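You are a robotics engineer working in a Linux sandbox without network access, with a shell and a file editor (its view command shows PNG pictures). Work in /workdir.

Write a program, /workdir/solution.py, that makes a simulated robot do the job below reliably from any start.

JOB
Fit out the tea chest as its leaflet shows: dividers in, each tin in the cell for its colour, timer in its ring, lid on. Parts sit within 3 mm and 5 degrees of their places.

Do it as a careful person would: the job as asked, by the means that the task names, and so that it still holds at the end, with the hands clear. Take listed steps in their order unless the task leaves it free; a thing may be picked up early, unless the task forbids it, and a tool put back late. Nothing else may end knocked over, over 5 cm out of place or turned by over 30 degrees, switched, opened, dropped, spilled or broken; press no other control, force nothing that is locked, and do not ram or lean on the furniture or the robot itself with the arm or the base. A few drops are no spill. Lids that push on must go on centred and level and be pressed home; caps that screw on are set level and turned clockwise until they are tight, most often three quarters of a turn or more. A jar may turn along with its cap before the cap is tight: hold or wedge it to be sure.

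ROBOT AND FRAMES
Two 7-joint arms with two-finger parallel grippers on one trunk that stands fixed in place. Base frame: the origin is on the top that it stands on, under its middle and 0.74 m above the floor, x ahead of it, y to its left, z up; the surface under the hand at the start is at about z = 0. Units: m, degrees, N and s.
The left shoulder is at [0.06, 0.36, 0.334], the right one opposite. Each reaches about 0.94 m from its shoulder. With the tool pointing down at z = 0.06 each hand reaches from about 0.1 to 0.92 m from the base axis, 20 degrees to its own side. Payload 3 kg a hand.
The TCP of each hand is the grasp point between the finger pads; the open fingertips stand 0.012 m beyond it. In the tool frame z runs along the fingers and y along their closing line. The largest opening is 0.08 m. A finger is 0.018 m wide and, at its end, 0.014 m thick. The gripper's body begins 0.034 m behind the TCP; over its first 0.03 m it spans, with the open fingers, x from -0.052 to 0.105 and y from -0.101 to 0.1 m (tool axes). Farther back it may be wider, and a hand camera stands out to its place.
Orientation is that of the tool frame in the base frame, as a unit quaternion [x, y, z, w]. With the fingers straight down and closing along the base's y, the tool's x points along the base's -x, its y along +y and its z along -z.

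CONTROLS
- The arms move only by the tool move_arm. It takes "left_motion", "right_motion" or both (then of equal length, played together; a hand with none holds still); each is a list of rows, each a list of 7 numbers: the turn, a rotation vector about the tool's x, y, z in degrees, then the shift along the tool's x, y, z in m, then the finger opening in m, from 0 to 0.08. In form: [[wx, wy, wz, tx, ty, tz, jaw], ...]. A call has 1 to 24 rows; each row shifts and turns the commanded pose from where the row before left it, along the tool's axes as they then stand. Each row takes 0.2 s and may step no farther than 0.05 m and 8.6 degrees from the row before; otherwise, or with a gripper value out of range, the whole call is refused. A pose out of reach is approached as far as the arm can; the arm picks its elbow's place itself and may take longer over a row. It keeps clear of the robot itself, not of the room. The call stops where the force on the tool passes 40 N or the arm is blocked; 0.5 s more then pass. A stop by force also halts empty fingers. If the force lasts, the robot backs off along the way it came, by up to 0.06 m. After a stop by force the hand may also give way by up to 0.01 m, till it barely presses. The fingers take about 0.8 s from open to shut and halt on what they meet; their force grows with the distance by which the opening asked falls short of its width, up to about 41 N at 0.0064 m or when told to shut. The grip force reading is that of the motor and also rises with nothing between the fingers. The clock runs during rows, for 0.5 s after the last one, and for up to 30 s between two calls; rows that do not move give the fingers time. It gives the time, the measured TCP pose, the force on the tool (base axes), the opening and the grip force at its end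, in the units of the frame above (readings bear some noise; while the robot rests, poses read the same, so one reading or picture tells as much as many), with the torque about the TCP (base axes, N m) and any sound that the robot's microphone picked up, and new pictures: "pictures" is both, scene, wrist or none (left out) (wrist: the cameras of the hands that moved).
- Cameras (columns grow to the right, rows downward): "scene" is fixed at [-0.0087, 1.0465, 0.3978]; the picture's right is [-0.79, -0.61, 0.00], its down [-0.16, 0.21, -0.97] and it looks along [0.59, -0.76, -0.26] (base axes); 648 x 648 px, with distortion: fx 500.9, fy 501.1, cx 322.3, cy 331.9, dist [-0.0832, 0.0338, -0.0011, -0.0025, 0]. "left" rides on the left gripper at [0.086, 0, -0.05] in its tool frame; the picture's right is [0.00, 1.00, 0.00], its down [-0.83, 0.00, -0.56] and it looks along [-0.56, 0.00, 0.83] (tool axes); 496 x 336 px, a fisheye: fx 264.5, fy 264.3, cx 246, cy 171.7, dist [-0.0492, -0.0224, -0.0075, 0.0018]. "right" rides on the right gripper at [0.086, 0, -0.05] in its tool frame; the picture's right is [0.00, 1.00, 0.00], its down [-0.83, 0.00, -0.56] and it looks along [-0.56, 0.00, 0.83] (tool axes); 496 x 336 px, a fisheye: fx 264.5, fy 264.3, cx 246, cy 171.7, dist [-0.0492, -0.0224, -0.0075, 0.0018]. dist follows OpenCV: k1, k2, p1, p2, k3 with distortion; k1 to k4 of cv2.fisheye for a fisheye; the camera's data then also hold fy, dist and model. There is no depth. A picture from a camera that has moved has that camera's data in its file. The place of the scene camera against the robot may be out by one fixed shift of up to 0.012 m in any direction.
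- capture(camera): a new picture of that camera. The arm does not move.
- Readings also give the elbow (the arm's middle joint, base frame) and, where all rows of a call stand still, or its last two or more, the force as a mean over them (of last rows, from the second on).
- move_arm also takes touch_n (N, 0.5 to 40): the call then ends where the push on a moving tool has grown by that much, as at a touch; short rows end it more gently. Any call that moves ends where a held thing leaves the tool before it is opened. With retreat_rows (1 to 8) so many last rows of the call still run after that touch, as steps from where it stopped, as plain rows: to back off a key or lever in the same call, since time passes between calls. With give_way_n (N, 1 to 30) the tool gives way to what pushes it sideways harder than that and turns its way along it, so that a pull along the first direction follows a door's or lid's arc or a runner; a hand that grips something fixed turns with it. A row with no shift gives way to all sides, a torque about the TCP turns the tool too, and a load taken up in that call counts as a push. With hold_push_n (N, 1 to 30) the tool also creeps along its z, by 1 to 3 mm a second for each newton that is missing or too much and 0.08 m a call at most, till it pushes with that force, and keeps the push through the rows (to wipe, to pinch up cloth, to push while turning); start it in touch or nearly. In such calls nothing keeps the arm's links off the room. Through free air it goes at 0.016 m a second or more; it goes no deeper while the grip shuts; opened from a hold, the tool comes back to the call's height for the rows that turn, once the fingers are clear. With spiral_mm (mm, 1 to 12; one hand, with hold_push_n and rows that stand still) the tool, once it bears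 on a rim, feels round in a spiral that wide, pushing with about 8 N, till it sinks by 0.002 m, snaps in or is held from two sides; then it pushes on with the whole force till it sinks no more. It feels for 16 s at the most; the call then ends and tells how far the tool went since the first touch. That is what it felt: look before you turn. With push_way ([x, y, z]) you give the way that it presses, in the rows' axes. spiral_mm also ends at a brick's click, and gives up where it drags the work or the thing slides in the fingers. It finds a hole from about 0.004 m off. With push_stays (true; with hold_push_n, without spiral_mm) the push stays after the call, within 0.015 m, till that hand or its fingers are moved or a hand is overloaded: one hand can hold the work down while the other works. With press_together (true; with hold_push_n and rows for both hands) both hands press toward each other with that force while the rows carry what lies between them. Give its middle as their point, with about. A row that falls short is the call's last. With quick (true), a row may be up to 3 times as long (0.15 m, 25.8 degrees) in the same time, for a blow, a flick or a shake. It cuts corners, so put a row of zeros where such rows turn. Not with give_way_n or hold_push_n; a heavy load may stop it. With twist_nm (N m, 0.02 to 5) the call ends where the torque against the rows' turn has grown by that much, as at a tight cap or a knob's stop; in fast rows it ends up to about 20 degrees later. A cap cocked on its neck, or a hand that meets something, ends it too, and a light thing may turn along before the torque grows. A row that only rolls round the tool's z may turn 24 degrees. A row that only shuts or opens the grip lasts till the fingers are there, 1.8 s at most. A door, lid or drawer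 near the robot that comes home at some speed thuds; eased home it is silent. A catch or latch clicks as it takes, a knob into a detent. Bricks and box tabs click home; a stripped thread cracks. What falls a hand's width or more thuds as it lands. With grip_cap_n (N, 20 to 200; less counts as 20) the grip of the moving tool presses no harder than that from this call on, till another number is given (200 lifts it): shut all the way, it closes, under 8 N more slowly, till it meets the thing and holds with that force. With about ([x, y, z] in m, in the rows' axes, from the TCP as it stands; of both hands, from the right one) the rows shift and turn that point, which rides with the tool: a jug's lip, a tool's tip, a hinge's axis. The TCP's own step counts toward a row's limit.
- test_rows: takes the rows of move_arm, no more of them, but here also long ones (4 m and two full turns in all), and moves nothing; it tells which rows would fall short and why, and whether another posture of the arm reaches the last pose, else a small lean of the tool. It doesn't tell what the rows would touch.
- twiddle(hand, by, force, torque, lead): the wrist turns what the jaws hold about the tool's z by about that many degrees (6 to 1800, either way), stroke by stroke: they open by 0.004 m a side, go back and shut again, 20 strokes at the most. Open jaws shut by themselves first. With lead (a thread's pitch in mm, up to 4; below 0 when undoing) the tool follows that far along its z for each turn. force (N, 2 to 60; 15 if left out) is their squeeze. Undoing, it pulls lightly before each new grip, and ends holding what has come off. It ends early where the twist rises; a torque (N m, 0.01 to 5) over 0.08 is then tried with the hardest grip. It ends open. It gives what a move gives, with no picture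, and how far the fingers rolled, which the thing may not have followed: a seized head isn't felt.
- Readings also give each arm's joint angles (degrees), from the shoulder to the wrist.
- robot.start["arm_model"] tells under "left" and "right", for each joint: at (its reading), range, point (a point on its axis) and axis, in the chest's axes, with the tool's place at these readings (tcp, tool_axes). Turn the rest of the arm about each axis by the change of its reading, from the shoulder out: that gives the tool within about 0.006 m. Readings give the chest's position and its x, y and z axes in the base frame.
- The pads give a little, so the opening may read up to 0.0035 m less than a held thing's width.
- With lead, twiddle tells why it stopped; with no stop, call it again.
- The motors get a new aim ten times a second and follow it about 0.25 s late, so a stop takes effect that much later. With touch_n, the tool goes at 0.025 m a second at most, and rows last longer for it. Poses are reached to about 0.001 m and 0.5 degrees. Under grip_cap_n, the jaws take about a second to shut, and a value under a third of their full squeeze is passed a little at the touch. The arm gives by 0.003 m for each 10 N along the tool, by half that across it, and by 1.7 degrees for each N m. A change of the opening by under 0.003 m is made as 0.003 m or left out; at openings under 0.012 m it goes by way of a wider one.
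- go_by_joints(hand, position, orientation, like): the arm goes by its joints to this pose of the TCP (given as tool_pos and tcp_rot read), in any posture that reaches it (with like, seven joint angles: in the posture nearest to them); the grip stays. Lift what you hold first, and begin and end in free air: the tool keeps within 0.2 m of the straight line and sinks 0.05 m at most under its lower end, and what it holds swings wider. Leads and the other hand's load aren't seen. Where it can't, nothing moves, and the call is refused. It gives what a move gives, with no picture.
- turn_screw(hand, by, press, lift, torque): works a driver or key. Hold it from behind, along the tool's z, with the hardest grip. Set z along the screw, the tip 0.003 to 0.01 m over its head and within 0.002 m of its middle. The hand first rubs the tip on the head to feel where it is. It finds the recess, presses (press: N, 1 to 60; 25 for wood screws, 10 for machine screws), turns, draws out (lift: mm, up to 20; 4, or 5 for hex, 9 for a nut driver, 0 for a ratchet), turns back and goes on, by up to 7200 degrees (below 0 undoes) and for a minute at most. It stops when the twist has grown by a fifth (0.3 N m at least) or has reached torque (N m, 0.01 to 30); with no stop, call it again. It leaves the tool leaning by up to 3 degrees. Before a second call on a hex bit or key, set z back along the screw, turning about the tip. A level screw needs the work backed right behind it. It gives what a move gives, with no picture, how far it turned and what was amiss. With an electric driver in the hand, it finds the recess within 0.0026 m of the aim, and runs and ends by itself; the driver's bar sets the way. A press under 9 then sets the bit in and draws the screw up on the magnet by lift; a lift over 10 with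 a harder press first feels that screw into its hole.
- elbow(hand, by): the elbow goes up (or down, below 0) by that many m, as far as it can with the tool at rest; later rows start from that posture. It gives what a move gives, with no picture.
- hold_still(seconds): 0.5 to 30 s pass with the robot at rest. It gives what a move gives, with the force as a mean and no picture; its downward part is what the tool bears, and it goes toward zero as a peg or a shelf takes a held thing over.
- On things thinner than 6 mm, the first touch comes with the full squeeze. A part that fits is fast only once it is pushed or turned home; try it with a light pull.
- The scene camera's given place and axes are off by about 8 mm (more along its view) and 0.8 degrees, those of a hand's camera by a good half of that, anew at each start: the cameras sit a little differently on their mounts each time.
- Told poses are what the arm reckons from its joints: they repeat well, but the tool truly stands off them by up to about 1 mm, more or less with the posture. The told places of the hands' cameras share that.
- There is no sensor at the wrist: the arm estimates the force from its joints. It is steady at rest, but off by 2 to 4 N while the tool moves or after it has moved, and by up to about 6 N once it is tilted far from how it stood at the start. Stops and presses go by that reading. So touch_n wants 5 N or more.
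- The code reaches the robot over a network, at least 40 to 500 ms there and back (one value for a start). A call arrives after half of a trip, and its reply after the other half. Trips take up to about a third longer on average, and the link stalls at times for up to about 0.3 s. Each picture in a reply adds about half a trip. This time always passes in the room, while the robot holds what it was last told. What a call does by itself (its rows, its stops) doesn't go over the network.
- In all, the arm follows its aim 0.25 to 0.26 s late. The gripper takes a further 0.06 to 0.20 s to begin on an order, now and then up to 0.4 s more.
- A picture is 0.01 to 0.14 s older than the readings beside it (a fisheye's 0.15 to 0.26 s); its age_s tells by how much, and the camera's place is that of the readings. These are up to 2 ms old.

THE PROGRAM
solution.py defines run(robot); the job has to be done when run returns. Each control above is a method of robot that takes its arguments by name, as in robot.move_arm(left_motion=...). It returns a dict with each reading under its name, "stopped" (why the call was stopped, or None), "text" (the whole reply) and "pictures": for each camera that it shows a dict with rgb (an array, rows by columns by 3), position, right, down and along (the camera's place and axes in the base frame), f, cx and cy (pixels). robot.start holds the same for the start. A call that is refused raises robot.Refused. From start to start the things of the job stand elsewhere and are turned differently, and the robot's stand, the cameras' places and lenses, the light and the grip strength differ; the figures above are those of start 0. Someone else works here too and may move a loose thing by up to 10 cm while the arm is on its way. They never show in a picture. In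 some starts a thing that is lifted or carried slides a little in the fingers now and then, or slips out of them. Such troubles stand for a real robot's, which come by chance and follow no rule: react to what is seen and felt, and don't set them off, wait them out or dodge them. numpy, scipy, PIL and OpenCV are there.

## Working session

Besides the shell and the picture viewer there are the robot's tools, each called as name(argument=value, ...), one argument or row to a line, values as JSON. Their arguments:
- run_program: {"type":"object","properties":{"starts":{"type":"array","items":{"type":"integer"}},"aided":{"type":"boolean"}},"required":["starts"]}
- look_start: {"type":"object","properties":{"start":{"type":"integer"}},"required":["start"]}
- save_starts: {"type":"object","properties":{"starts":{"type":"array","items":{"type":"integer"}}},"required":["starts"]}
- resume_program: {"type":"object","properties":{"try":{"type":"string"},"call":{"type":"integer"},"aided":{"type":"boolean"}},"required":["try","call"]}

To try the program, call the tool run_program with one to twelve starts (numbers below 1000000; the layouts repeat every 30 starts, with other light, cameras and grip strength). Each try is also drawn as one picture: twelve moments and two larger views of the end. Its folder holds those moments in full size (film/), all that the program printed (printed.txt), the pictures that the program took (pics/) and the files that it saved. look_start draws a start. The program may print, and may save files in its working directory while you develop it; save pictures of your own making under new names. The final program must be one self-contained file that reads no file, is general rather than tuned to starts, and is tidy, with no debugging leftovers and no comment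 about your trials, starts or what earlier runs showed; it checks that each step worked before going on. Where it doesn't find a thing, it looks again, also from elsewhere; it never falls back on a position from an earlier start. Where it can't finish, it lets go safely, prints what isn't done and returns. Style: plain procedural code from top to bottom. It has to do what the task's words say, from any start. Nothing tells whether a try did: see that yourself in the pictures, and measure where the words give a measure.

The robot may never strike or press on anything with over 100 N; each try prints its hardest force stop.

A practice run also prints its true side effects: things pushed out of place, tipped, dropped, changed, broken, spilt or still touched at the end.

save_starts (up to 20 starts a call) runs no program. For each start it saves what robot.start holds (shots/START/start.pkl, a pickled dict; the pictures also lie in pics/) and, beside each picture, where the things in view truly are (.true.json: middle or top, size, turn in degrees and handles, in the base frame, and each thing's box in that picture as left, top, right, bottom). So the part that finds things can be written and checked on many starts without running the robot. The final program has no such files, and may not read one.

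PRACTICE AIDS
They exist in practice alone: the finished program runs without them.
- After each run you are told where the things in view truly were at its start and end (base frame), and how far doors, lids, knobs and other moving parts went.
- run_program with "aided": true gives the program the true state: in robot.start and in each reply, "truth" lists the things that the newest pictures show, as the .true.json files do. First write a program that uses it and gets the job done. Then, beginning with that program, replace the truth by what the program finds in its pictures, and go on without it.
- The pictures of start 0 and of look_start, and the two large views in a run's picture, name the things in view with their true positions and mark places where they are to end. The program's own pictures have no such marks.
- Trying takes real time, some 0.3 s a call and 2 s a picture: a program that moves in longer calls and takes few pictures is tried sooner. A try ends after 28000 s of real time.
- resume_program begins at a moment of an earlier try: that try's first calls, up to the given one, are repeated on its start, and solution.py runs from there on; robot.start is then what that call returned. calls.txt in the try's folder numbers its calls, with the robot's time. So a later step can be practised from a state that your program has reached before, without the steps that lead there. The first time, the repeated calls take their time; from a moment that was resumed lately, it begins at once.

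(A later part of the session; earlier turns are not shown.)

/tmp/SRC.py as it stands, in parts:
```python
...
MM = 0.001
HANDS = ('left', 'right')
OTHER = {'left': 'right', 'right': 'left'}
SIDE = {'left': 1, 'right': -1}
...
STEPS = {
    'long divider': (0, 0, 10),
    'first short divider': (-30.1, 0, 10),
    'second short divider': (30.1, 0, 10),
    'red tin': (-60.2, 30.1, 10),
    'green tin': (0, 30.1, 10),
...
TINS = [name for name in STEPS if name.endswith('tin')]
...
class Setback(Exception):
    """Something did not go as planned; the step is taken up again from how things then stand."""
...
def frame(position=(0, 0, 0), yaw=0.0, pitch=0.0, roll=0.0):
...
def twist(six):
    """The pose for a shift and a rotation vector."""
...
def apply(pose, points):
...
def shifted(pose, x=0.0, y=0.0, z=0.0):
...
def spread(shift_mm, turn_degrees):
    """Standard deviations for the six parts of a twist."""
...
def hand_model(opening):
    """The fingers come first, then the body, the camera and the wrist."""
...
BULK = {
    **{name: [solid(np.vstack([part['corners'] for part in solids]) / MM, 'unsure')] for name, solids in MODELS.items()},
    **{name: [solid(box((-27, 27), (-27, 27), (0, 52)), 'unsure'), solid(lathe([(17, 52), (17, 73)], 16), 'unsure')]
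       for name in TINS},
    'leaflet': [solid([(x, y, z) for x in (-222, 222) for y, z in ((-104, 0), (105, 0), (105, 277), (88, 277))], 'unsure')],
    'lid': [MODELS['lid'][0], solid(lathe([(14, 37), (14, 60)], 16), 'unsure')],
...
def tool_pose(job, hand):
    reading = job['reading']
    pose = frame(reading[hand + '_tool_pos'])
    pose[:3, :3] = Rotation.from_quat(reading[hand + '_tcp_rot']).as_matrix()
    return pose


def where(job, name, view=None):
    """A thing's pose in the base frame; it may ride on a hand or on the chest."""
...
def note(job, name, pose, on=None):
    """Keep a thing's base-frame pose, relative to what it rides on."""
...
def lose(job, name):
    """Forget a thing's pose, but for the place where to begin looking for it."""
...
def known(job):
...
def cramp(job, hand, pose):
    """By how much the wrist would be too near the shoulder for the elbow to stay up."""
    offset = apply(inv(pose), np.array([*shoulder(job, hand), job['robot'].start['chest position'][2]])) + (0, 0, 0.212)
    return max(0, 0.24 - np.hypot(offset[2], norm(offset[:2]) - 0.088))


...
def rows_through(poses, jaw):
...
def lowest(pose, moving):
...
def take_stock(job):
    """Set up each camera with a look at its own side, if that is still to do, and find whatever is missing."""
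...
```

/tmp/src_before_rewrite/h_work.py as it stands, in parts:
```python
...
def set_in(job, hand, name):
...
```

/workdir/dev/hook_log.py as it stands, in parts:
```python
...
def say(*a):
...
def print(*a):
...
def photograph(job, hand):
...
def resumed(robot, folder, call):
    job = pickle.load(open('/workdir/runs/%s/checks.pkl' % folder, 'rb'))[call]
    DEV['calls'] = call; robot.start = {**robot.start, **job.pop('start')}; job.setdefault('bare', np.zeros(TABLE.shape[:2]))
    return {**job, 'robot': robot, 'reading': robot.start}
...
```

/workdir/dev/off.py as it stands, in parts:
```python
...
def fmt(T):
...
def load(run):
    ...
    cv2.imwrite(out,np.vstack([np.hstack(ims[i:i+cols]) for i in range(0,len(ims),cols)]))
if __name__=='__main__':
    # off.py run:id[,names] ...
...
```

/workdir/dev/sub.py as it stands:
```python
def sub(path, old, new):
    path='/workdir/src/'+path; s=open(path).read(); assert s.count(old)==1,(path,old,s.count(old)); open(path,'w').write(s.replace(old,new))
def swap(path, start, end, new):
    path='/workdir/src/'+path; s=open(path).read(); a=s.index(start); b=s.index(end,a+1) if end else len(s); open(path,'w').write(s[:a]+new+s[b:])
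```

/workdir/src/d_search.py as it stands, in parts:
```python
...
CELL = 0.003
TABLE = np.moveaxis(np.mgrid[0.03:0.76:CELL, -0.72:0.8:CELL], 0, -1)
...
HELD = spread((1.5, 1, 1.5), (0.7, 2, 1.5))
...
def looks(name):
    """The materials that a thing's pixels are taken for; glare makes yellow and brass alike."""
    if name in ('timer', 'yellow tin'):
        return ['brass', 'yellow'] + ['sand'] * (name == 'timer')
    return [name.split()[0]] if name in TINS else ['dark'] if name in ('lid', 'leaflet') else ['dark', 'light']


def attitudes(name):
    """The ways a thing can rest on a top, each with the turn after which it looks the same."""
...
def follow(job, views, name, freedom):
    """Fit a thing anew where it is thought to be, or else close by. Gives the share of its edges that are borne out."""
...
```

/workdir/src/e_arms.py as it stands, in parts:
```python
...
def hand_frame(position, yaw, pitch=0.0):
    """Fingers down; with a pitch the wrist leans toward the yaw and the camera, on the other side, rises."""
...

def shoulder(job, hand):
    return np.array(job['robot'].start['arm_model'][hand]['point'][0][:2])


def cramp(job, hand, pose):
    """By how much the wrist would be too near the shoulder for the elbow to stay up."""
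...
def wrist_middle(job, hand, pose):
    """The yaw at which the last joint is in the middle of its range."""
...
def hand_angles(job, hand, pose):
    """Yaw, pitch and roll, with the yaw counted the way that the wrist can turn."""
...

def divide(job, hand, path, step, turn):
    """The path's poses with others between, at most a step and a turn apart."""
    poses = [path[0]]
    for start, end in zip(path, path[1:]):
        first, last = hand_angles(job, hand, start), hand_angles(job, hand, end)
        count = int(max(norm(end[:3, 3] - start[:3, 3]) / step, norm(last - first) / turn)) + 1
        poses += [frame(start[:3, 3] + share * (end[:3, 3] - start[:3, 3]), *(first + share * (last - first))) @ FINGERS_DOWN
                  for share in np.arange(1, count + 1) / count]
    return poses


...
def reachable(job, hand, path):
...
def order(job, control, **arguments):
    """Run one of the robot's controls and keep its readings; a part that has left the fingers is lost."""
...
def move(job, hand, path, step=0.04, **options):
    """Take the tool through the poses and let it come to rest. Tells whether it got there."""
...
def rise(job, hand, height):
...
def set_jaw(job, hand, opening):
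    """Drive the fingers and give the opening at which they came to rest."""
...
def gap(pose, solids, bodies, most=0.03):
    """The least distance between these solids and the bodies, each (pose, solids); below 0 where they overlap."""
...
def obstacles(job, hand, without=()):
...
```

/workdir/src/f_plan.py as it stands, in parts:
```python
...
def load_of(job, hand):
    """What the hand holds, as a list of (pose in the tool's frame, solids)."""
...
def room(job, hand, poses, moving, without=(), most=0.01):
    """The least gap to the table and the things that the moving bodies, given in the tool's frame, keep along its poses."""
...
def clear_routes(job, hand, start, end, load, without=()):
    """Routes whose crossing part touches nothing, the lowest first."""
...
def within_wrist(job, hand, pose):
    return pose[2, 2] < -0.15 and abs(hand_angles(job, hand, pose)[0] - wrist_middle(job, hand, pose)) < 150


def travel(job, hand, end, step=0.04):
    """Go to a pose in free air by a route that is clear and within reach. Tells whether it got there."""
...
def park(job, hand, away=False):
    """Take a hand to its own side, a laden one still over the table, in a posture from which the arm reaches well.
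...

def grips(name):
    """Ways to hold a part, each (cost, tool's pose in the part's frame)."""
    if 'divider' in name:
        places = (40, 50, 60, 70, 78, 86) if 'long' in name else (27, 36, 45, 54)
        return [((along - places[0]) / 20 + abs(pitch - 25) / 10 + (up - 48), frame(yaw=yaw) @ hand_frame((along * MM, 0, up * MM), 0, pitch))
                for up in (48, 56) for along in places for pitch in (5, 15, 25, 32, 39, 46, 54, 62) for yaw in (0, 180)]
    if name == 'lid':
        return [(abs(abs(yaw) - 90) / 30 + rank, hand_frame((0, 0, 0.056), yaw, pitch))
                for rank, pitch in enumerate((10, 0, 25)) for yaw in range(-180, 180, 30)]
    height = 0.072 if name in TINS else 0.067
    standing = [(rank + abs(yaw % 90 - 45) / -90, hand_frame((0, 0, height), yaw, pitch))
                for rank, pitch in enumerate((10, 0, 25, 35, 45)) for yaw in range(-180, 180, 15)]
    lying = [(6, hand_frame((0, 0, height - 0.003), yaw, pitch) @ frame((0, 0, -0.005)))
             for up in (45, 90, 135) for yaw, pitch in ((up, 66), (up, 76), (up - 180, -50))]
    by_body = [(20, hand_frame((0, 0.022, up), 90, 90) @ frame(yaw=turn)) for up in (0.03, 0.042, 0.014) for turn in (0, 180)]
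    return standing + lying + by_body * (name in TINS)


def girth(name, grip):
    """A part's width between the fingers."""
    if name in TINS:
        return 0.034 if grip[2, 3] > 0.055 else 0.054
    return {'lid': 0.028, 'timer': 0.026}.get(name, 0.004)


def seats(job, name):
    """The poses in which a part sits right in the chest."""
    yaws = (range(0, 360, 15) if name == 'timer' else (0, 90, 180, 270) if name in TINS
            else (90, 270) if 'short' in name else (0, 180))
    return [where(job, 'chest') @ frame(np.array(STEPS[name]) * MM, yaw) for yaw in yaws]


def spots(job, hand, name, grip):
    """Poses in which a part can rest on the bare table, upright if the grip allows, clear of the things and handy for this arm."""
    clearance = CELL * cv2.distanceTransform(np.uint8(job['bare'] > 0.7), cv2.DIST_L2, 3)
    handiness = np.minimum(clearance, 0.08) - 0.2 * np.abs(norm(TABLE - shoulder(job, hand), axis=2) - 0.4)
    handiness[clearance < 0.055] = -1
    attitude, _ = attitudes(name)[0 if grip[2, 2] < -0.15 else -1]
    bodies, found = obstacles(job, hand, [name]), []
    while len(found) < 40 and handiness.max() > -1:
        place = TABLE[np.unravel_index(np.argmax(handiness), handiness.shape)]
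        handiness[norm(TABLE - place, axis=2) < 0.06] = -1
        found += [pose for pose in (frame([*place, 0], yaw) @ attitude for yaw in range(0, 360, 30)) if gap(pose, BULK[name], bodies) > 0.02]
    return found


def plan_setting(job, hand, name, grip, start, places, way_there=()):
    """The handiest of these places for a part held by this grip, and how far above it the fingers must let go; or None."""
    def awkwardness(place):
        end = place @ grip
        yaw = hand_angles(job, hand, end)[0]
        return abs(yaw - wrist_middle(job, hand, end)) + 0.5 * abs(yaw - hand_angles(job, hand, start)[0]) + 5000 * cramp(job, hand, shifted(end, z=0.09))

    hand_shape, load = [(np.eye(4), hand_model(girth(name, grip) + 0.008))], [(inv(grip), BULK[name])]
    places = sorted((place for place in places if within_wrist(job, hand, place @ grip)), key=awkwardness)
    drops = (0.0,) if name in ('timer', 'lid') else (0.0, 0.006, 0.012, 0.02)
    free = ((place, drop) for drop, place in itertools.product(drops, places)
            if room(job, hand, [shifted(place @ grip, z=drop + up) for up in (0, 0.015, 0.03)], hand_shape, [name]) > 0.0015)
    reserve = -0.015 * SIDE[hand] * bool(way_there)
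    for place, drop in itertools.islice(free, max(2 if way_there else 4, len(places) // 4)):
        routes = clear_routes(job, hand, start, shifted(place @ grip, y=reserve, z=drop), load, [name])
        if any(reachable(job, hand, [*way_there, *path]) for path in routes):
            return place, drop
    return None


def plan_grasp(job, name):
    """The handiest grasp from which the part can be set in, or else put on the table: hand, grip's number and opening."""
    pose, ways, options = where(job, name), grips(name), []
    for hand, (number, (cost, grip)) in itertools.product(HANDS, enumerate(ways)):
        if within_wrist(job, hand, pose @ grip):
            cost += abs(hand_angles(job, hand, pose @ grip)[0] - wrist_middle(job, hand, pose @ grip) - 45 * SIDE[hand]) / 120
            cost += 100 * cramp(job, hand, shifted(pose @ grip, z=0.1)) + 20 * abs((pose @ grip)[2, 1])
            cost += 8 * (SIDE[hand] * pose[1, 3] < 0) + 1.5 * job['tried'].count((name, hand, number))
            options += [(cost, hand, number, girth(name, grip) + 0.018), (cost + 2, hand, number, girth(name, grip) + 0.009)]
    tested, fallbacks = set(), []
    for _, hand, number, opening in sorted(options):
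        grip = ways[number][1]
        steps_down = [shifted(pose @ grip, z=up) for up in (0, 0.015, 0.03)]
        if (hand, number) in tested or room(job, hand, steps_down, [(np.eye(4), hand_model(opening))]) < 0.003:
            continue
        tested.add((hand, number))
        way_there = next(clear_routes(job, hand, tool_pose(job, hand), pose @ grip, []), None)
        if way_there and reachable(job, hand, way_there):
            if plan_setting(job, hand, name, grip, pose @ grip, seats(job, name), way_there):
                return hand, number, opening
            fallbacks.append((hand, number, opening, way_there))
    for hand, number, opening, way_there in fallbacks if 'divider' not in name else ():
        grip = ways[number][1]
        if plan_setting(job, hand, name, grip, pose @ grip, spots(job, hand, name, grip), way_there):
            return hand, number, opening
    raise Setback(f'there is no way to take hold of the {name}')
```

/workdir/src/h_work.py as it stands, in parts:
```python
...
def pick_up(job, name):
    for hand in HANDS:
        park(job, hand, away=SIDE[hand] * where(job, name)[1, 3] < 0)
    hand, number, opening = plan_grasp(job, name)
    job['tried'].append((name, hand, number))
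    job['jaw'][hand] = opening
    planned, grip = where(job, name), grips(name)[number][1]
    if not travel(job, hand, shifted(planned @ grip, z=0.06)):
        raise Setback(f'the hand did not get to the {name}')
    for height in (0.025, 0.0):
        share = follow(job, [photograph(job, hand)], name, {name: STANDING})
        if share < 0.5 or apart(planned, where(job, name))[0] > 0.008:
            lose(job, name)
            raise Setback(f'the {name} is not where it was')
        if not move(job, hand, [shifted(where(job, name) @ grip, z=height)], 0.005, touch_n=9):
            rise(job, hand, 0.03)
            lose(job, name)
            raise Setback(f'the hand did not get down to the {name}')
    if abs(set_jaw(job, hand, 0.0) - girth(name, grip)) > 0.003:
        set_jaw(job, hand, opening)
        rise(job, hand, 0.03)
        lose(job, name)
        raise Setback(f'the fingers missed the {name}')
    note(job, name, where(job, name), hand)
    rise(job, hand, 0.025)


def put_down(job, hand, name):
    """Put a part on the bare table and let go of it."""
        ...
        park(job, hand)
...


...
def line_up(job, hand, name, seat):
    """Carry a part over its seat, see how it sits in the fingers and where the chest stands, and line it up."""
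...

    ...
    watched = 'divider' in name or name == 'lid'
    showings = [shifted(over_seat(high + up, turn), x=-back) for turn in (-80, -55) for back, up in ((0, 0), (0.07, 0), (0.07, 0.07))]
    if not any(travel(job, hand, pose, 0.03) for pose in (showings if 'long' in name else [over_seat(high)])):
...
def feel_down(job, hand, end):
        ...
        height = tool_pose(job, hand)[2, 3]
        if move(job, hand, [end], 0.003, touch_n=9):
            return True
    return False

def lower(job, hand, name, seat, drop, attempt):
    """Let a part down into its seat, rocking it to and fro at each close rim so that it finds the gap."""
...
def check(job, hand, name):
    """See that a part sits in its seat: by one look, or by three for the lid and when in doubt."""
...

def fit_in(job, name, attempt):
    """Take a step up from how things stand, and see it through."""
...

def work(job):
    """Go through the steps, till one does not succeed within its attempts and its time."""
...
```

View /workdir/v/o.png

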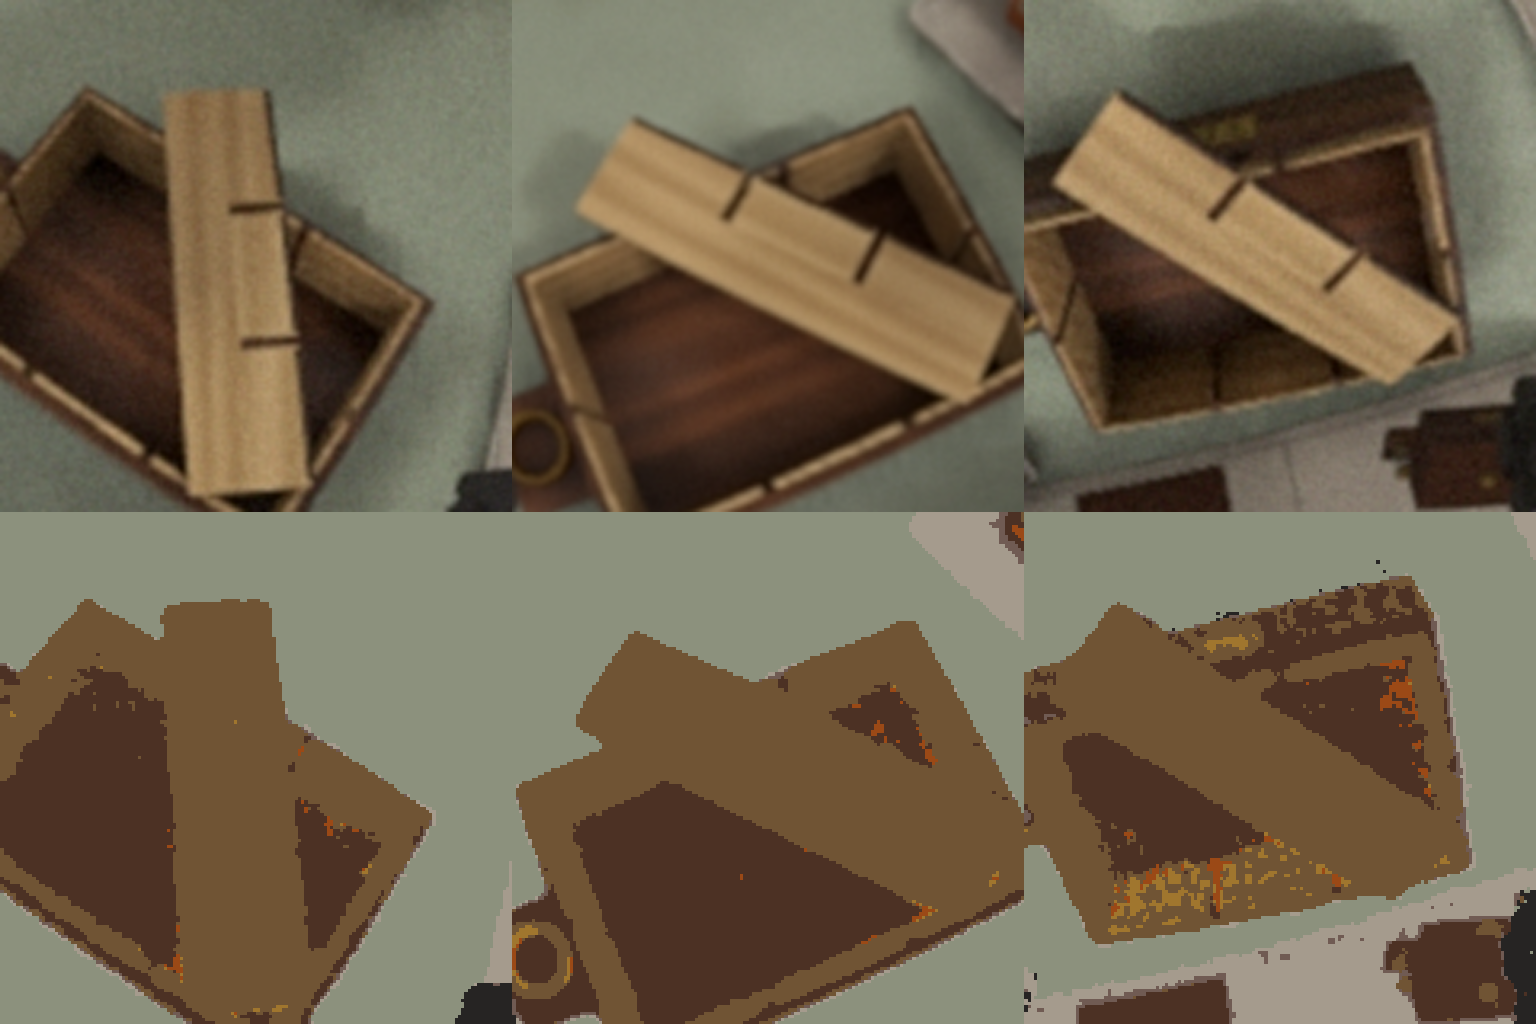

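```bash
cd /workdir && rm -rf dev/src_021 && cp -r src dev/src_021 && cd dev && python - <<'P'
from sub import *
# vision
sub('d_search.py', """    return [name.split()[0]] if name in TINS else ['dark'] if name in ('lid', 'leaflet') else ['dark', 'light']
""", """    if name in TINS:
        return [name.split()[0]]
    return ['dark', 'light'] if name == 'chest' else ['light'] if 'divider' in name else ['dark']
""")
# arms
sub('e_arms.py', """def shoulder(job, hand):""", '''def above(pose, height):
    """The tool's pose drawn back upward, the way that keeps clear of what is between the fingers."""
    way = (0, 0, 1) - pose[2, 1] * pose[:3, 1]
    return shifted(pose, *height * way / norm(way))


def shoulder(job, hand):''')
sub('e_arms.py', """    job['jaw'][hand] = opening
    order(job, job['robot'].move_arm, **{hand + '_motion': [[0, 0, 0, 0, 0, 0, float(opening)]] * 3})
""", """    job['jaw'][hand] = min(float(opening), 0.08)
    order(job, job['robot'].move_arm, **{hand + '_motion': [[0, 0, 0, 0, 0, 0, job['jaw'][hand]]] * 3})
""")
swap('f_plan.py', "def grips(name):", "def seats(job, name):", '''def grips(name):
    """Ways to hold a part, each (cost, tool's pose in the part's frame); the dearer kinds are for a part that has fallen over."""
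    if 'divider' in name:
        places = (40, 50, 60, 70, 78, 86) if 'long' in name else (27, 36, 45, 54)
        by_faces = [((along - places[0]) / 20 + abs(pitch - 25) / 10 + (up - 48), frame(yaw=yaw) @ hand_frame((along * MM, 0, up * MM), 0, pitch))
                    for up in (48, 56) for along in places for pitch in (5, 15, 25, 32, 39, 46, 54, 62) for yaw in (0, 180)]
        by_edges = [(6 + abs(along - 15) / 20 + pitch / 3, frame((0, 0, 0.025), yaw, roll=face) @ hand_frame((along * MM, 0, 0.0145), turn, pitch))
                    for along in range(0, places[-1], 15) for pitch in (0, 15) for yaw in (0, 180) for turn in (0, 180) for face in (90, -90)]
        return by_faces + by_edges
    if name == 'lid':
        return [(abs(abs(yaw) - 90) / 30 + rank, hand_frame((0, 0, 0.056), yaw, pitch))
                for rank, pitch in enumerate((10, 0, 25)) for yaw in range(-180, 180, 30)]
    cap, bodies, reserve = (0.072, (0.026, 0.014, 0.04), 0.018) if name in TINS else (0.067, (0.004,), 0.005)
    yaws = range(-180, 180, 15)
    from_above = [(rank + abs(yaw % 90 - 45) / -90, hand_frame((0, 0, cap), yaw, pitch))
                  for rank, pitch in enumerate((10, 0, 25, 35, 45)) for yaw in yaws]
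    from_the_side = [(6, hand_frame((0, 0, cap - 0.003), yaw, pitch) @ frame((0, 0, -0.005))) for pitch in (66, 76, -50) for yaw in yaws]
    by_body = [(6 + rank + abs(pitch - 90) / 20, hand_frame((0, 0, up), yaw, pitch) @ frame((0, 0, -reserve), turn))
               for rank, up in enumerate(bodies) for pitch in range(45, 181, 15) for yaw in yaws[::6] for turn in (0, 180)]
    end_to_end = [(10, hand_frame((0, 0, tallness(name) / 2), yaw, 90) @ frame((0, 0, -0.008), turn)) for yaw in yaws for turn in (90, -90)]
    return from_above + from_the_side + by_body + end_to_end


def tallness(name):
    return max(part['corners'][:, 2].max() for part in BULK[name])


def girth(name, grip):
    """A part's width between the fingers."""
    if abs(grip[2, 1]) > 0.7:
        return tallness(name)
    if name in TINS:
        return 0.034 if grip[2, 3] > 0.055 else 0.054
    return {'lid': 0.028, 'timer': 0.026}.get(name, 0.004)


''')
swap('f_plan.py', "def spots(job, hand, name, grip):", "def plan_setting(", '''def meetings(job, hand, name, grip):
    """Ways to pass a part on, the handiest first: each (the part's pose, the other hand's grip). Each hand leans to its own side."""
    giver, found = [(grip, hand_model(girth(name, grip) + 0.018))], []
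    for cost, other in grips(name):
        if cost < 5 and min(gap(other @ frame((0, 0, -back)), hand_model(girth(name, other) + 0.018), giver) for back in (0, 0.04)) > 0.005:
            across, up = SIDE[hand] * (other - grip)[:3, 2], -(other + grip)[:3, 2]
            level = np.eye(4)
            level[:3, :3] = [way / norm(way) for way in (np.cross(across, up), across, up)]
            for turn in (0, 25, -25, 50, -50):
                place = frame((0.33, 0, 0.19), turn) @ level @ frame(-(other + grip)[:3, 3] / 2)
                strain = max(abs(wrist_turn(job, hand, place @ grip)), abs(wrist_turn(job, OTHER[hand], place @ other)))
                found.append((cost + abs(turn) / 25 + max(0, strain - 90) / 15, place, other))
    return [meeting[1:] for meeting in sorted(found, key=lambda meeting: meeting[0])[:12]]


def spots(job, hand, name, grip):
    """Poses in which a part can rest on the bare table, upright if the grip allows, clear of the things and handy for this arm."""
    clearance = CELL * cv2.distanceTransform(np.uint8(job['bare'] > 0.7), cv2.DIST_L2, 3)
    handiness = np.minimum(clearance, 0.08) - 0.2 * np.abs(norm(TABLE - shoulder(job, hand), axis=2) - 0.4)
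    handiness[clearance < 0.055] = -1
    attitude, _ = attitudes(name)[0 if grip[2, 2] < -0.15 else -1]
    attitude = min((attitude @ frame(yaw=spin) for spin in range(0, 360, 90)), key=lambda pose: round((pose @ grip)[2, 2], 3))
    bodies, found = obstacles(job, hand, [name]), []
    while len(found) < 40 and handiness.max() > -1:
        place = TABLE[np.unravel_index(np.argmax(handiness), handiness.shape)]
        handiness[norm(TABLE - place, axis=2) < 0.06] = -1
        found += [pose for pose in (frame([*place, 0], yaw) @ attitude for yaw in range(0, 360, 30)) if gap(pose, BULK[name], bodies) > 0.02]
    return found


''')
sub('f_plan.py', """        end = place @ grip
        yaw = hand_angles(job, hand, end)[0]
        return abs(yaw - wrist_middle(job, hand, end)) + 0.5 * abs(yaw - hand_angles(job, hand, start)[0]) + 5000 * cramp(job, hand, shifted(end, z=0.09))
""", """        end = place @ grip
        turn = hand_angles(job, hand, end)[0] - hand_angles(job, hand, start)[0]
        return abs(wrist_turn(job, hand, end)) + 0.5 * abs(turn) + 5000 * cramp(job, hand, shifted(end, z=0.09))
""")
sub('f_plan.py', """abs(hand_angles(job, hand, pose)[0] - wrist_middle(job, hand, pose)) < 150""", """abs(wrist_turn(job, hand, pose)) < 150""")
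sub('e_arms.py', """def divide(job, hand, path, step, turn):""", '''def wrist_turn(job, hand, pose):
    return hand_angles(job, hand, pose)[0] - wrist_middle(job, hand, pose)


def divide(job, hand, path, step, turn):''')
swap('f_plan.py', "def plan_grasp(job, name):", None, '''def plan_grasp(job, name):
    """The handiest grasp from which the part can be set in, or else passed on or put on the table: hand, grip's number and opening."""
    pose, ways, options = where(job, name), grips(name), []
    for hand, (number, (cost, grip)) in itertools.product(HANDS, enumerate(ways)):
        if within_wrist(job, hand, pose @ grip):
            cost += abs(wrist_turn(job, hand, pose @ grip) - 45 * SIDE[hand]) / 120
            cost += 100 * cramp(job, hand, shifted(pose @ grip, z=0.1)) + 20 * abs((pose @ grip)[2, 1])
            cost += 8 * (SIDE[hand] * pose[1, 3] < 0) + 1.5 * job['tried'].count((name, hand, number))
            options += [(cost + tighter + detour, hand, number, min(girth(name, grip) + play, 0.08), goal)
                        for tighter, play in ((0, 0.018), (2, 0.009)) for detour, goal in ((0, 'seat'), (20, 'other hand'), (30, 'table'))]
    ways_there, tested = {}, set()
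    for _, hand, number, opening, goal in sorted(options):
        grip = ways[number][1]
        if (hand, number, goal) in tested or (goal == 'table' and 'divider' in name):
            continue
        if room(job, hand, [above(pose @ grip, up) for up in (0, 0.015, 0.03)], [(np.eye(4), hand_model(opening))]) < 0.003:
            continue
        tested.add((hand, number, goal))
        if (hand, number) not in ways_there:
            path = next(clear_routes(job, hand, tool_pose(job, hand), pose @ grip, []), None)
            ways_there[hand, number] = path and reachable(job, hand, path) and path
        if ways_there[hand, number]:
            places = (seats(job, name) if goal == 'seat' else spots(job, hand, name, grip) if goal == 'table'
                      else [place for place, _ in meetings(job, hand, name, grip)])
            if plan_setting(job, hand, name, grip, pose @ grip, places, ways_there[hand, number]):
                return hand, number, opening
    raise Setback(f'there is no way to take hold of the {name}')
''')
# work
sub('h_work.py', "travel(job, hand, shifted(planned @ grip, z=0.06))", "travel(job, hand, above(planned @ grip, 0.06))")
sub('h_work.py', """        if not move(job, hand, [shifted(where(job, name) @ grip, z=height)], 0.005, touch_n=9):
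            rise(job, hand, 0.03)
            lose(job, name)
            raise Setback(f'the hand did not get down to the {name}')
""", """        if not move(job, hand, [above(where(job, name) @ grip, height)], 0.005, touch_n=9):
            rise(job, hand, 0.03)
            lose(job, name)
            raise Setback(f'the hand did not get down to the {name}')
    if 'divider' in name and girth(name, grip) > 0.01:
        # A divider that lies flat leaves only its thin edges to the fingertips, so they feel down to what it lies on.
        move(job, hand, [tool_pose(job, hand) @ frame((0, 0, 0.009))], 0.001, touch_n=6)
""")
sub('h_work.py', """def put_down(job, hand, name):""", '''def hand_over(job, hand, name):
    """Pass a part to the other hand. Tells whether there was a way to do so."""
    taker, thing = OTHER[hand], job['things'][name]
    follow(job, [photograph(job, hand)], name, {name: HELD})
    for place, grip in meetings(job, hand, name, inv(thing['pose'])):
        park(job, taker)
        opening = job['jaw'][taker] = girth(name, grip) + 0.018
        start = place @ grip @ frame((0, 0, -0.05))
        if travel(job, hand, place @ inv(thing['pose']), 0.03) and travel(job, taker, start) and reachable(job, taker, [place @ grip]):
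            break
    else:
        park(job, taker)
        return False
    follow(job, [photograph(job, taker), photograph(job, hand)], name, {name: spread(2, 2)})
    end = where(job, name) @ grip
    if not move(job, taker, [end @ frame((0, 0, -0.03)), end], 0.005, touch_n=9) or abs(set_jaw(job, taker, 0.0) - girth(name, grip)) > 0.003:
        set_jaw(job, taker, opening)
        move(job, taker, [start], 0.01)
        raise Setback(f'the other hand missed the {name}')
    note(job, name, where(job, name), taker)
    set_jaw(job, hand, job['reading'][hand + '_gripper_width'] + 0.018)
    move(job, hand, [tool_pose(job, hand) @ frame((0, 0, -0.06))], 0.01)
    return True


def put_down(job, hand, name):''')
sub('h_work.py', """        if move(job, hand, [end], 0.003, touch_n=9):
            return True
""", """        if move(job, hand, [end], 0.003, touch_n=9) or tool_pose(job, hand)[2, 3] < end[2, 3] + 0.002:
            return True
""")
sub('h_work.py', "for turn in (-80, -55) for back", "for turn in np.multiply((80, 55, -80), SIDE[hand]) for back")
sub('h_work.py', """            if 'divider' in name:
                park(job, hand)
            else:
                put_down(job, hand, name)
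            raise Setback(f'there is no way to the seat of the {name} with this grip')
""", """            if not hand_over(job, hand, name) and 'divider' not in name:
                put_down(job, hand, name)
            raise Setback(f'the {name} needs another grip')
""")
P
sed -i "s/^wrap('put_down'.*/&\nwrap('hand_over', lambda job, out, hand, name: '%s %s' % (out, fmt(inv(job['things'][name]['pose']))))/" hook_log.py; ./build.sh dev/hook_log.py
```

```text
1429 lines
```

```bash
cd /workdir/dev && python - <<'P'
from sub import *
swap('h_work.py', "def fit_in(job, name, attempt):", "def work(job):", '''def set_in(job, name, attempt):
    """Bring a held part to its seat and let go of it; where this grip has no way there, change it. Gives the hand that set it in."""
    for _ in range(3):
        hand, grip = job['things'][name]['on'], inv(job['things'][name]['pose'])
        park(job, OTHER[hand], away=True)
        setting = plan_setting(job, hand, name, grip, tool_pose(job, hand), seats(job, name))
        if setting or not hand_over(job, hand, name):
            break
    if not setting:
        if 'divider' not in name:
            put_down(job, job['things'][name]['on'], name)
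        raise Setback(f'there is no way to the seat of the {name} with this grip')
    seat, drop = inv(where(job, 'chest')) @ setting[0], setting[1]
    line_up(job, hand, name, seat)
    lower(job, hand, name, seat, drop, attempt)
    note(job, name, where(job, 'chest') @ seat, 'chest')
    set_jaw(job, hand, girth(name, grip) + 0.008)
    rise(job, hand, 0.03)
    return hand


def fit_in(job, name, attempt):
    """Take a step up from how things stand, and see it through."""
    take_stock(job)
    if job['things'][name]['on'] in HANDS and attempt % 3 == 2 and 'divider' not in name:
        put_down(job, job['things'][name]['on'], name)
    if job['things'][name]['on'] is None:
        pick_up(job, name)
    if job['things'][name]['on'] in HANDS:
        hand = set_in(job, name, attempt)
    else:
        hand = 'left' if name in TINS else 'right'
        park(job, OTHER[hand], away=True)
    job['jaw'][hand] = 0.08
    check(job, hand, name)


''')
P
cat > /workdir/dev/tplan.py <<'P'
import off
from off import *
# tplan.py run call name : plan offline with a rough reach model
def fake(run, call):
    job=pickle.load(open('/workdir/runs/%s/checks.pkl'%run,'rb')); k=max(c for c in job if c<=call); job=job[k]
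    class R: pass
    job['robot']=R(); job['robot'].start={**job.pop('start'),'chest position':[0,0,0.334]}
    job['bare']=job['bare'].astype(np.float32); job['reading']={}
    for h in HANDS:
        T=frame([*shoulder(job,h),0],60*SIDE[h])@hand_frame((0.48,0,0.34),-60*SIDE[h])
        job['reading'][h+'_tool_pos']=T[:3,3]; job['reading'][h+'_tcp_rot']=Rotation.from_matrix(T[:3,:3]).as_quat(); job['reading'][h+'_gripper_width']=0.08
    return job
N=[0]
def rough(job,hand,path):
    N[0]+=1
    return all(cramp(job,hand,p)<0.02 and norm(apply(p,np.array([0,0,-0.212]))[:2]-shoulder(job,hand))<0.66 for p in path)
off.reachable=rough
if __name__=='__main__':
    for a in sys.argv[1:]:
        run,call,name=a.split(':'); name=name.replace('_',' '); job=fake(run,int(call)); N[0]=0; t=time.time()
        try:
            hand,number,opening=plan_grasp(job,name); c,g=grips(name)[number]
            print(a,fmt(where(job,name)),hand,number,'cost %.1f'%c,opening,hand_angles(job,hand,where(job,name)@g).round(0),N[0],'tests %.0fs'%(time.time()-t))
            for place,other in meetings(job,hand,name,g)[:4]: print('   meet',hand_angles(job,hand,place@g).round(0),hand_angles(job,OTHER[hand],place@other).round(0),fmt(other))
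        except Setback as x: print(a,x,N[0],'%.0fs'%(time.time()-t))
P
python tplan.py 021_start40:452:yellow_tin 021_start50:459:orange_tin 021_start43:100:red_tin 021_start43:100:first_short_divider; grep -n "no way" ../runs/019_start41/trace.txt | head -2
```

```text
021_start40:452:yellow_tin there is no way to take hold of the yellow tin 4 11s
021_start50:459:orange_tin (279.3 361.9 31.2 | -114.6 -0.1 89.8) left 477 cost 10.0 0.08 [66. 60.  0.] 69 tests 5s
   meet [-167.   24.   61.] [-3. 44. 52.] (0.0 0.0 72.0 | 180.0 -45.0 180.0)
   meet [-161.   13.   66.] [-21.  59.  39.] (0.0 0.0 72.0 | 165.0 -45.0 180.0)
   meet [-192.   24.   61.] [-28.  44.  52.] (0.0 0.0 72.0 | 180.0 -45.0 180.0)
   meet [-142.   24.   61.] [22. 44. 52.] (0.0 0.0 72.0 | 180.0 -45.0 180.0)
021_start43:100:red_tin (430.5 329.1 3.3 | 14.3 0.3 0.1) left 12 cost -0.5 0.052000000000000005 [14. 10.  0.] 2 tests 0s
021_start43:100:first_short_divider (314.3 -358.7 2.4 | 103.9 0.1 -0.2) right 7 cost 0.7 0.022 [-76.  32.   0.] 2 tests 0s
147:404  PRINT green tin: there is no way to take hold of the green tin
150:404  PRINT green tin: there is no way to take hold of the green tin
```

```bash
cd /workdir/dev && python tsearch2.py 021_start48:104,107,110:long_divider 021_start48:122,125,131:long_divider 021_start48:134,137,140:long_divider
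```

```text
021_start48:104,107,110:long_divider True [(np.float64(0.49), '(350.1 -39.5 4.8 | 33.5 0.1 0.0)'), (np.float64(0.53), '(351.5 -41.0 1.7 | 34.0 -0.0 0.0)'), 0, (np.float64(0.55), '(352.2 -41.5 0.2 | 33.9 -0.1 0.0)'), 0, (np.float64(0.56), '(352.2 -41.6 -0.3 | 34.9 -2.0 0.2)'), (np.float64(0.88), '(341.8 -33.9 63.3 | -146.3 -0.2 89.6)'), (np.float64(0.87), '(341.8 -33.9 63.9 | -146.3 -0.1 90.2)')] 110s [[0.329, -0.016, 0.064]]
021_start48:122,125,131:long_divider True [(np.float64(0.1), '(277.8 -123.5 2.3 | 118.1 -0.0 -0.0)'), (np.float64(0.14), '(284.4 -129.0 2.5 | 121.4 -0.1 0.0)'), 0, (np.float64(0.24), '(291.3 -135.1 2.7 | 123.4 -0.1 0.0)'), 0, (np.float64(0.38), '(296.5 -142.2 3.5 | 122.9 -3.1 0.8)'), (np.float64(0.86), '(344.3 -36.9 61.6 | -146.0 0.7 89.7)'), (np.float64(0.85), '(344.5 -36.3 61.9 | -145.4 1.4 89.7)')] 58s [[0.329, -0.016, 0.064]]
021_start48:134,137,140:long_divider True [(np.float64(0.51), '(320.0 7.3 14.9 | 33.8 -0.0 -0.0)'), (np.float64(0.54), '(319.7 7.2 16.2 | 33.8 -0.2 -0.0)'), 0, (np.float64(0.52), '(319.6 7.2 16.3 | 33.8 -0.3 0.0)'), 0, (np.float64(0.63), '(317.1 0.9 16.6 | 33.8 -0.3 -4.6)'), (np.float64(0.82), '(343.1 -36.1 63.5 | -146.6 -0.1 89.8)'), (np.float64(0.82), '(343.1 -36.1 63.4 | -146.6 -0.1 89.7)')] 76s [[0.329, -0.016, 0.064]]
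```

```bash
cd /workdir/dev && cat > /tmp/t.py <<'P'
import sys; sys.path.insert(0,'/workdir/dev')
from tplan import *
for run,call,name in (('021_start40',452,'yellow tin'),('021_start50',459,'orange tin'),('019_start41',404,'green tin')):
    job=fake(run,call); pose=where(job,name); print(run,fmt(pose), 'chest',fmt(where(job,'chest')))
    res=[]
    for n,(c,g) in enumerate(grips(name)):
        T=pose@g
        if T[2,2]<-0.15:
            op=min(0.08,girth(name,g)+0.009); sh=hand_model(op)
            gaps={o:min(gap(above(T,u),sh,[(where(job,o),BULK[o])],0.01) for u in (0,0.015,0.03)) for o in known(job)}
            gaps['table']=lowest(T,[(np.eye(4),sh)])
            w=min(gaps,key=gaps.get)
            if gaps[w]>0.0: res.append((n,'%d c%.1f w%.0f gap %.1f %s cramp %.0f %s turn %.0f'%(n,c,girth(name,g)*1000,gaps[w]*1000,w[:5],1000*cramp(job,'left',shifted(T,z=0.1)),hand_angles(job,'left',T).round(0),wrist_turn(job,'left',T))))
    print(len(res)); print('\n'.join(r[1] for r in res[::1+len(res)//22]))
P
python /tmp/t.py
```

```text
021_start40 (328.5 303.6 33.3 | -84.2 19.3 88.0) chest (316.6 166.0 -1.2 | -90.8 -0.2 0.0)
3
470 c10.0 w73 gap 3.5 yello cramp 73 [-84.   4.  -2.] turn -21
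471 c10.0 w73 gap 3.1 red t cramp 73 [96. -4.  2.] turn 159
473 c10.0 w73 gap 3.5 yello cramp 92 [97. 11.  2.] turn 147
021_start50 (279.3 361.9 31.2 | -114.6 -0.1 89.8) chest (294.4 175.0 0.5 | -90.1 -0.1 0.0)
51
136 c6.0 w34 gap 1.3 table cramp 175 [-37. -20.  32.] turn 33
139 c6.0 w34 gap 4.1 orang cramp 177 [-18. -23. -16.] turn -20
161 c6.0 w34 gap 4.5 orang cramp 212 [-28. -13.  15.] turn 14
164 c6.0 w34 gap 4.5 orang cramp 108 [-17. -12. -31.] turn -15
175 c6.0 w34 gap 3.5 orang cramp 185 [168.  38.  19.] turn 147
207 c7.5 w54 gap 4.5 orang cramp 204 [156.  30.   0.] turn 170
222 c6.0 w54 gap 4.5 orang cramp 127 [-25.   0.  -0.] turn 17
231 c6.8 w54 gap 4.5 orang cramp 69 [-205.  -15.    0.] turn -157
294 c7.8 w54 gap 4.5 orang cramp 169 [-25. -15.  -0.] turn 9
303 c7.0 w54 gap 4.5 orang cramp 117 [-205.   -0.    0.] turn -162
359 c10.2 w54 gap 4.5 orang cramp 213 [156.  45.   0.] turn 138
374 c8.8 w54 gap 4.5 orang cramp 189 [-25. -15.  -0.] turn 3
383 c8.0 w54 gap 4.5 orang cramp 139 [-205.   -0.    0.] turn -165
464 c10.0 w73 gap 3.5 orang cramp 164 [-115.   30.   -0.] turn -41
467 c10.0 w73 gap 1.1 chest cramp 161 [ 65. -15.   0.] turn 121
470 c10.0 w73 gap 3.5 orang cramp 102 [-115.  -15.   -0.] turn -87
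473 c10.0 w73 gap 3.5 orang cramp 59 [66. 30.  0.] turn 85
019_start41 (411.3 185.7 28.7 | 26.3 0.5 91.8) chest (294.7 171.1 0.1 | -89.9 -0.2 -0.0)
2
468 c10.0 w73 gap 3.5 green cramp 0 [26.  0.  2.] turn 101
471 c10.0 w73 gap 0.4 leafl cramp 0 [-154.   14.   -2.] turn -73
```

```bash
cd /workdir/dev && python - <<'P'
from sub import *
swap('f_plan.py', "def plan_grasp(job, name):", None, '''def grasps(job, name, hands):
    """The grasps that touch nothing else, the handiest first: hand, grip's number, opening, and where to take the part."""
    pose, ways, options, given = where(job, name), grips(name), [], set()
    goals = [(0, 'seat'), (20, 'other hand')] + [(30, 'table')] * ('divider' not in name)
    for hand, (number, (cost, grip)) in itertools.product(hands, enumerate(ways)):
        if within_wrist(job, hand, pose @ grip):
            cost += abs(wrist_turn(job, hand, pose @ grip) - 45 * SIDE[hand]) / 120
            cost += 100 * cramp(job, hand, shifted(pose @ grip, z=0.1)) + 20 * abs((pose @ grip)[2, 1])
            cost += 8 * (SIDE[hand] * pose[1, 3] < 0) + 1.5 * job['tried'].count((name, hand, number))
            options += [(cost + tighter + detour, hand, number, min(girth(name, grip) + play, 0.08), goal)
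                        for tighter, play in ((0, 0.018), (2, 0.009)) for detour, goal in goals]
    for _, hand, number, opening, goal in sorted(options):
        steps_down = [above(pose @ ways[number][1], up) for up in (0, 0.015, 0.03)]
        if (hand, number, goal) not in given and room(job, hand, steps_down, [(np.eye(4), hand_model(opening))]) >= 0.003:
            given.add((hand, number, goal))
            yield hand, number, opening, goal


def plan_grasp(job, name):
    """The handiest grasp from which the part can be set in, or else passed on or put on the table: hand, grip's number and opening."""
    pose, ways = where(job, name), grips(name)
    for hand in HANDS:
        park(job, hand, away=SIDE[hand] * pose[1, 3] < 0)
    first = next(grasps(job, name, HANDS), HANDS)[0]
    for hand in (first, OTHER[first]):
        park(job, OTHER[hand], away=True)
        park(job, hand)
        ways_there = {}
        for _, number, opening, goal in grasps(job, name, [hand]):
            grip = ways[number][1]
            if number not in ways_there:
                path = next(clear_routes(job, hand, tool_pose(job, hand), pose @ grip, []), None)
                ways_there[number] = path and reachable(job, hand, path) and path
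            if ways_there[number]:
                places = (seats(job, name) if goal == 'seat' else spots(job, hand, name, grip) if goal == 'table'
                          else [place for place, _ in meetings(job, hand, name, grip)])
                if plan_setting(job, hand, name, grip, pose @ grip, places, ways_there[number]):
                    return hand, number, opening
    raise Setback(f'there is no way to take hold of the {name}')
''')
sub('h_work.py', """    for hand in HANDS:
        park(job, hand, away=SIDE[hand] * where(job, name)[1, 3] < 0)
    hand, number, opening = plan_grasp""", "    hand, number, opening = plan_grasp")
P
sed -i 's/cramp(job,hand,p)<0.02/cramp(job,hand,p)<0.12/; s/<0.66 for/<0.78 for/; s/^off.reachable=rough/off.reachable=rough; off.park=lambda *a,**k: None/' tplan.py
python tplan.py 021_start40:452:yellow_tin 021_start50:459:orange_tin 019_start41:404:green_tin 021_start43:100:red_tin
```

```text
021_start40:452:yellow_tin (328.5 303.6 33.3 | -84.2 19.3 88.0) left 470 cost 10.0 0.08 [-84.   4.  -2.] 3 tests 4s
   meet [-13.  24. -61.] [183.  44. -52.] (0.0 0.0 72.0 | 75.0 -45.0 180.0)
   meet [-12. -24. -61.] [-28.  44.  52.] (0.0 0.0 72.0 | 135.0 -45.0 180.0)
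   meet [-44.  13. -66.] [176.  59. -39.] (0.0 0.0 72.0 | 90.0 -45.0 180.0)
   meet [-38.  24. -61.] [158.  44. -52.] (0.0 0.0 72.0 | 75.0 -45.0 180.0)
021_start50:459:orange_tin (279.3 361.9 31.2 | -114.6 -0.1 89.8) left 164 cost 6.0 0.043000000000000003 [-17. -12. -31.] 27 tests 2s
019_start41:404:green_tin (411.3 185.7 28.7 | 26.3 0.5 91.8) left 468 cost 10.0 0.08 [26.  0.  2.] 2 tests 3s
   meet [-12. -24. -61.] [-28.  44.  52.] (0.0 0.0 72.0 | 120.0 -45.0 180.0)
   meet [-13.  24. -61.] [183.  44. -52.] (0.0 0.0 72.0 | 60.0 -45.0 -180.0)
   meet [ 13. -24. -61.] [-3. 44. 52.] (0.0 0.0 72.0 | 120.0 -45.0 180.0)
   meet [-44.  13. -66.] [176.  59. -39.] (0.0 0.0 72.0 | 75.0 -45.0 180.0)
021_start43:100:red_tin (430.5 329.1 3.3 | 14.3 0.3 0.1) left 12 cost -0.5 0.052000000000000005 [14. 10.  0.] 2 tests 0s
```

```bash
cd /workdir/dev && python - <<'P'
from sub import *
sub('f_plan.py', """        if cost < 5 and min(gap(other @ frame((0, 0, -back)), hand_model(girth(name, other) + 0.018), giver) for back in (0, 0.04)) > 0.005:
""", """        if cost < 5 and all(gap(other @ frame((0, 0, -back)), hand_model(girth(name, other) + play), giver) > 0.005
                            for back, play in ((0, 0), (0, 0.018), (0.04, 0.018))):
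""")
sub('f_plan.py', "found.append((cost + abs(turn) / 25 + max(0, strain - 90) / 15, place, other))", "found.append((cost + abs(turn) / 25 + max(0, strain - 90) / 15 + 5 * max(0, 1.4 - norm(up)), place, other))")
P
cat > h_sab.py <<'P'
SAB = {'done': set(), 'names': NAMES, 'tilt': TILT}
_line_up_sab = line_up
def line_up(job, hand, name, seat):
    if name in SAB['names'] and name not in SAB['done']:
        SAB['done'].add(name)
        rng = np.random.default_rng(int(abs(job['robot'].start['left_tool_pos'][1]) * 1e4) + list(STEPS).index(name))
        end = shifted(where(job, 'chest') @ seat, z=0.1 - seat[2, 3]) @ inv(job['things'][name]['pose'])
        if 'long' in name: end = shifted(where(job, 'chest') @ seat @ frame(yaw=80 * SIDE[hand] * rng.random()), z=0.09) @ inv(job['things'][name]['pose'])
        path = next(clear_routes(job, hand, tool_pose(job, hand), end, load_of(job, hand)))
        poses = divide(job, hand, [tool_pose(job, hand), path[0], *path[:-1], path[-2], end, end, end], 0.03, 7.5)
        k = int(rng.integers(3, len(poses) - 3))
        rows = rows_through(poses[:k + 1], 0.0)
        if SAB['tilt']:
            way = rng.uniform(0, 2 * np.pi); turn = twist([0, 0, 0, np.cos(way) * 0.11, np.sin(way) * 0.11, 0])
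            tilted = [poses[k] @ np.linalg.matrix_power(turn, i) for i in range(6)]
            tilted = [shifted(p, z=0.004 * i) for i, p in enumerate(tilted)]
            rows += rows_through(tilted, 0.0) + rows_through([tilted[-1]] * 3, 0.06)
        else:
            rows += rows_through(poses[k:k + 3], 0.06)
        if len(rows) > 24: job['robot'].move_arm(**{hand + '_motion': rows[:-24]})
        job['reading'] = job['robot'].move_arm(**{hand + '_motion': rows[-24:]})
        say('SAB', name, k, len(poses), fmt(inv(where(job, 'chest')) @ where(job, name)))
        job['jaw'][hand] = 0.08; lose(job, name)
        raise Setback('dropped on purpose')
    return _line_up_sab(job, hand, name, seat)
def work(job):
    job['to do'] = list(SAB['names']); failed = []
    for name in SAB['names']:
        begun = job['reading']['time']
        for attempt in range(7):
            if name in job['to do'] and job['reading']['time'] < begun + 600:
                try:
                    fit_in(job, name, attempt); job['to do'].remove(name)
                except (Setback, job['robot'].Refused) as setback:
                    print(f'{name}: {setback}')
        if name in job['to do']:
            return
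P
cd /workdir; sed "s/NAMES/list(STEPS)[:3]/; s/TILT/False/" dev/h_sab.py > /tmp/h.py; dev/build.sh dev/hook_log.py /tmp/h.py
```

```text
1487 lines
```

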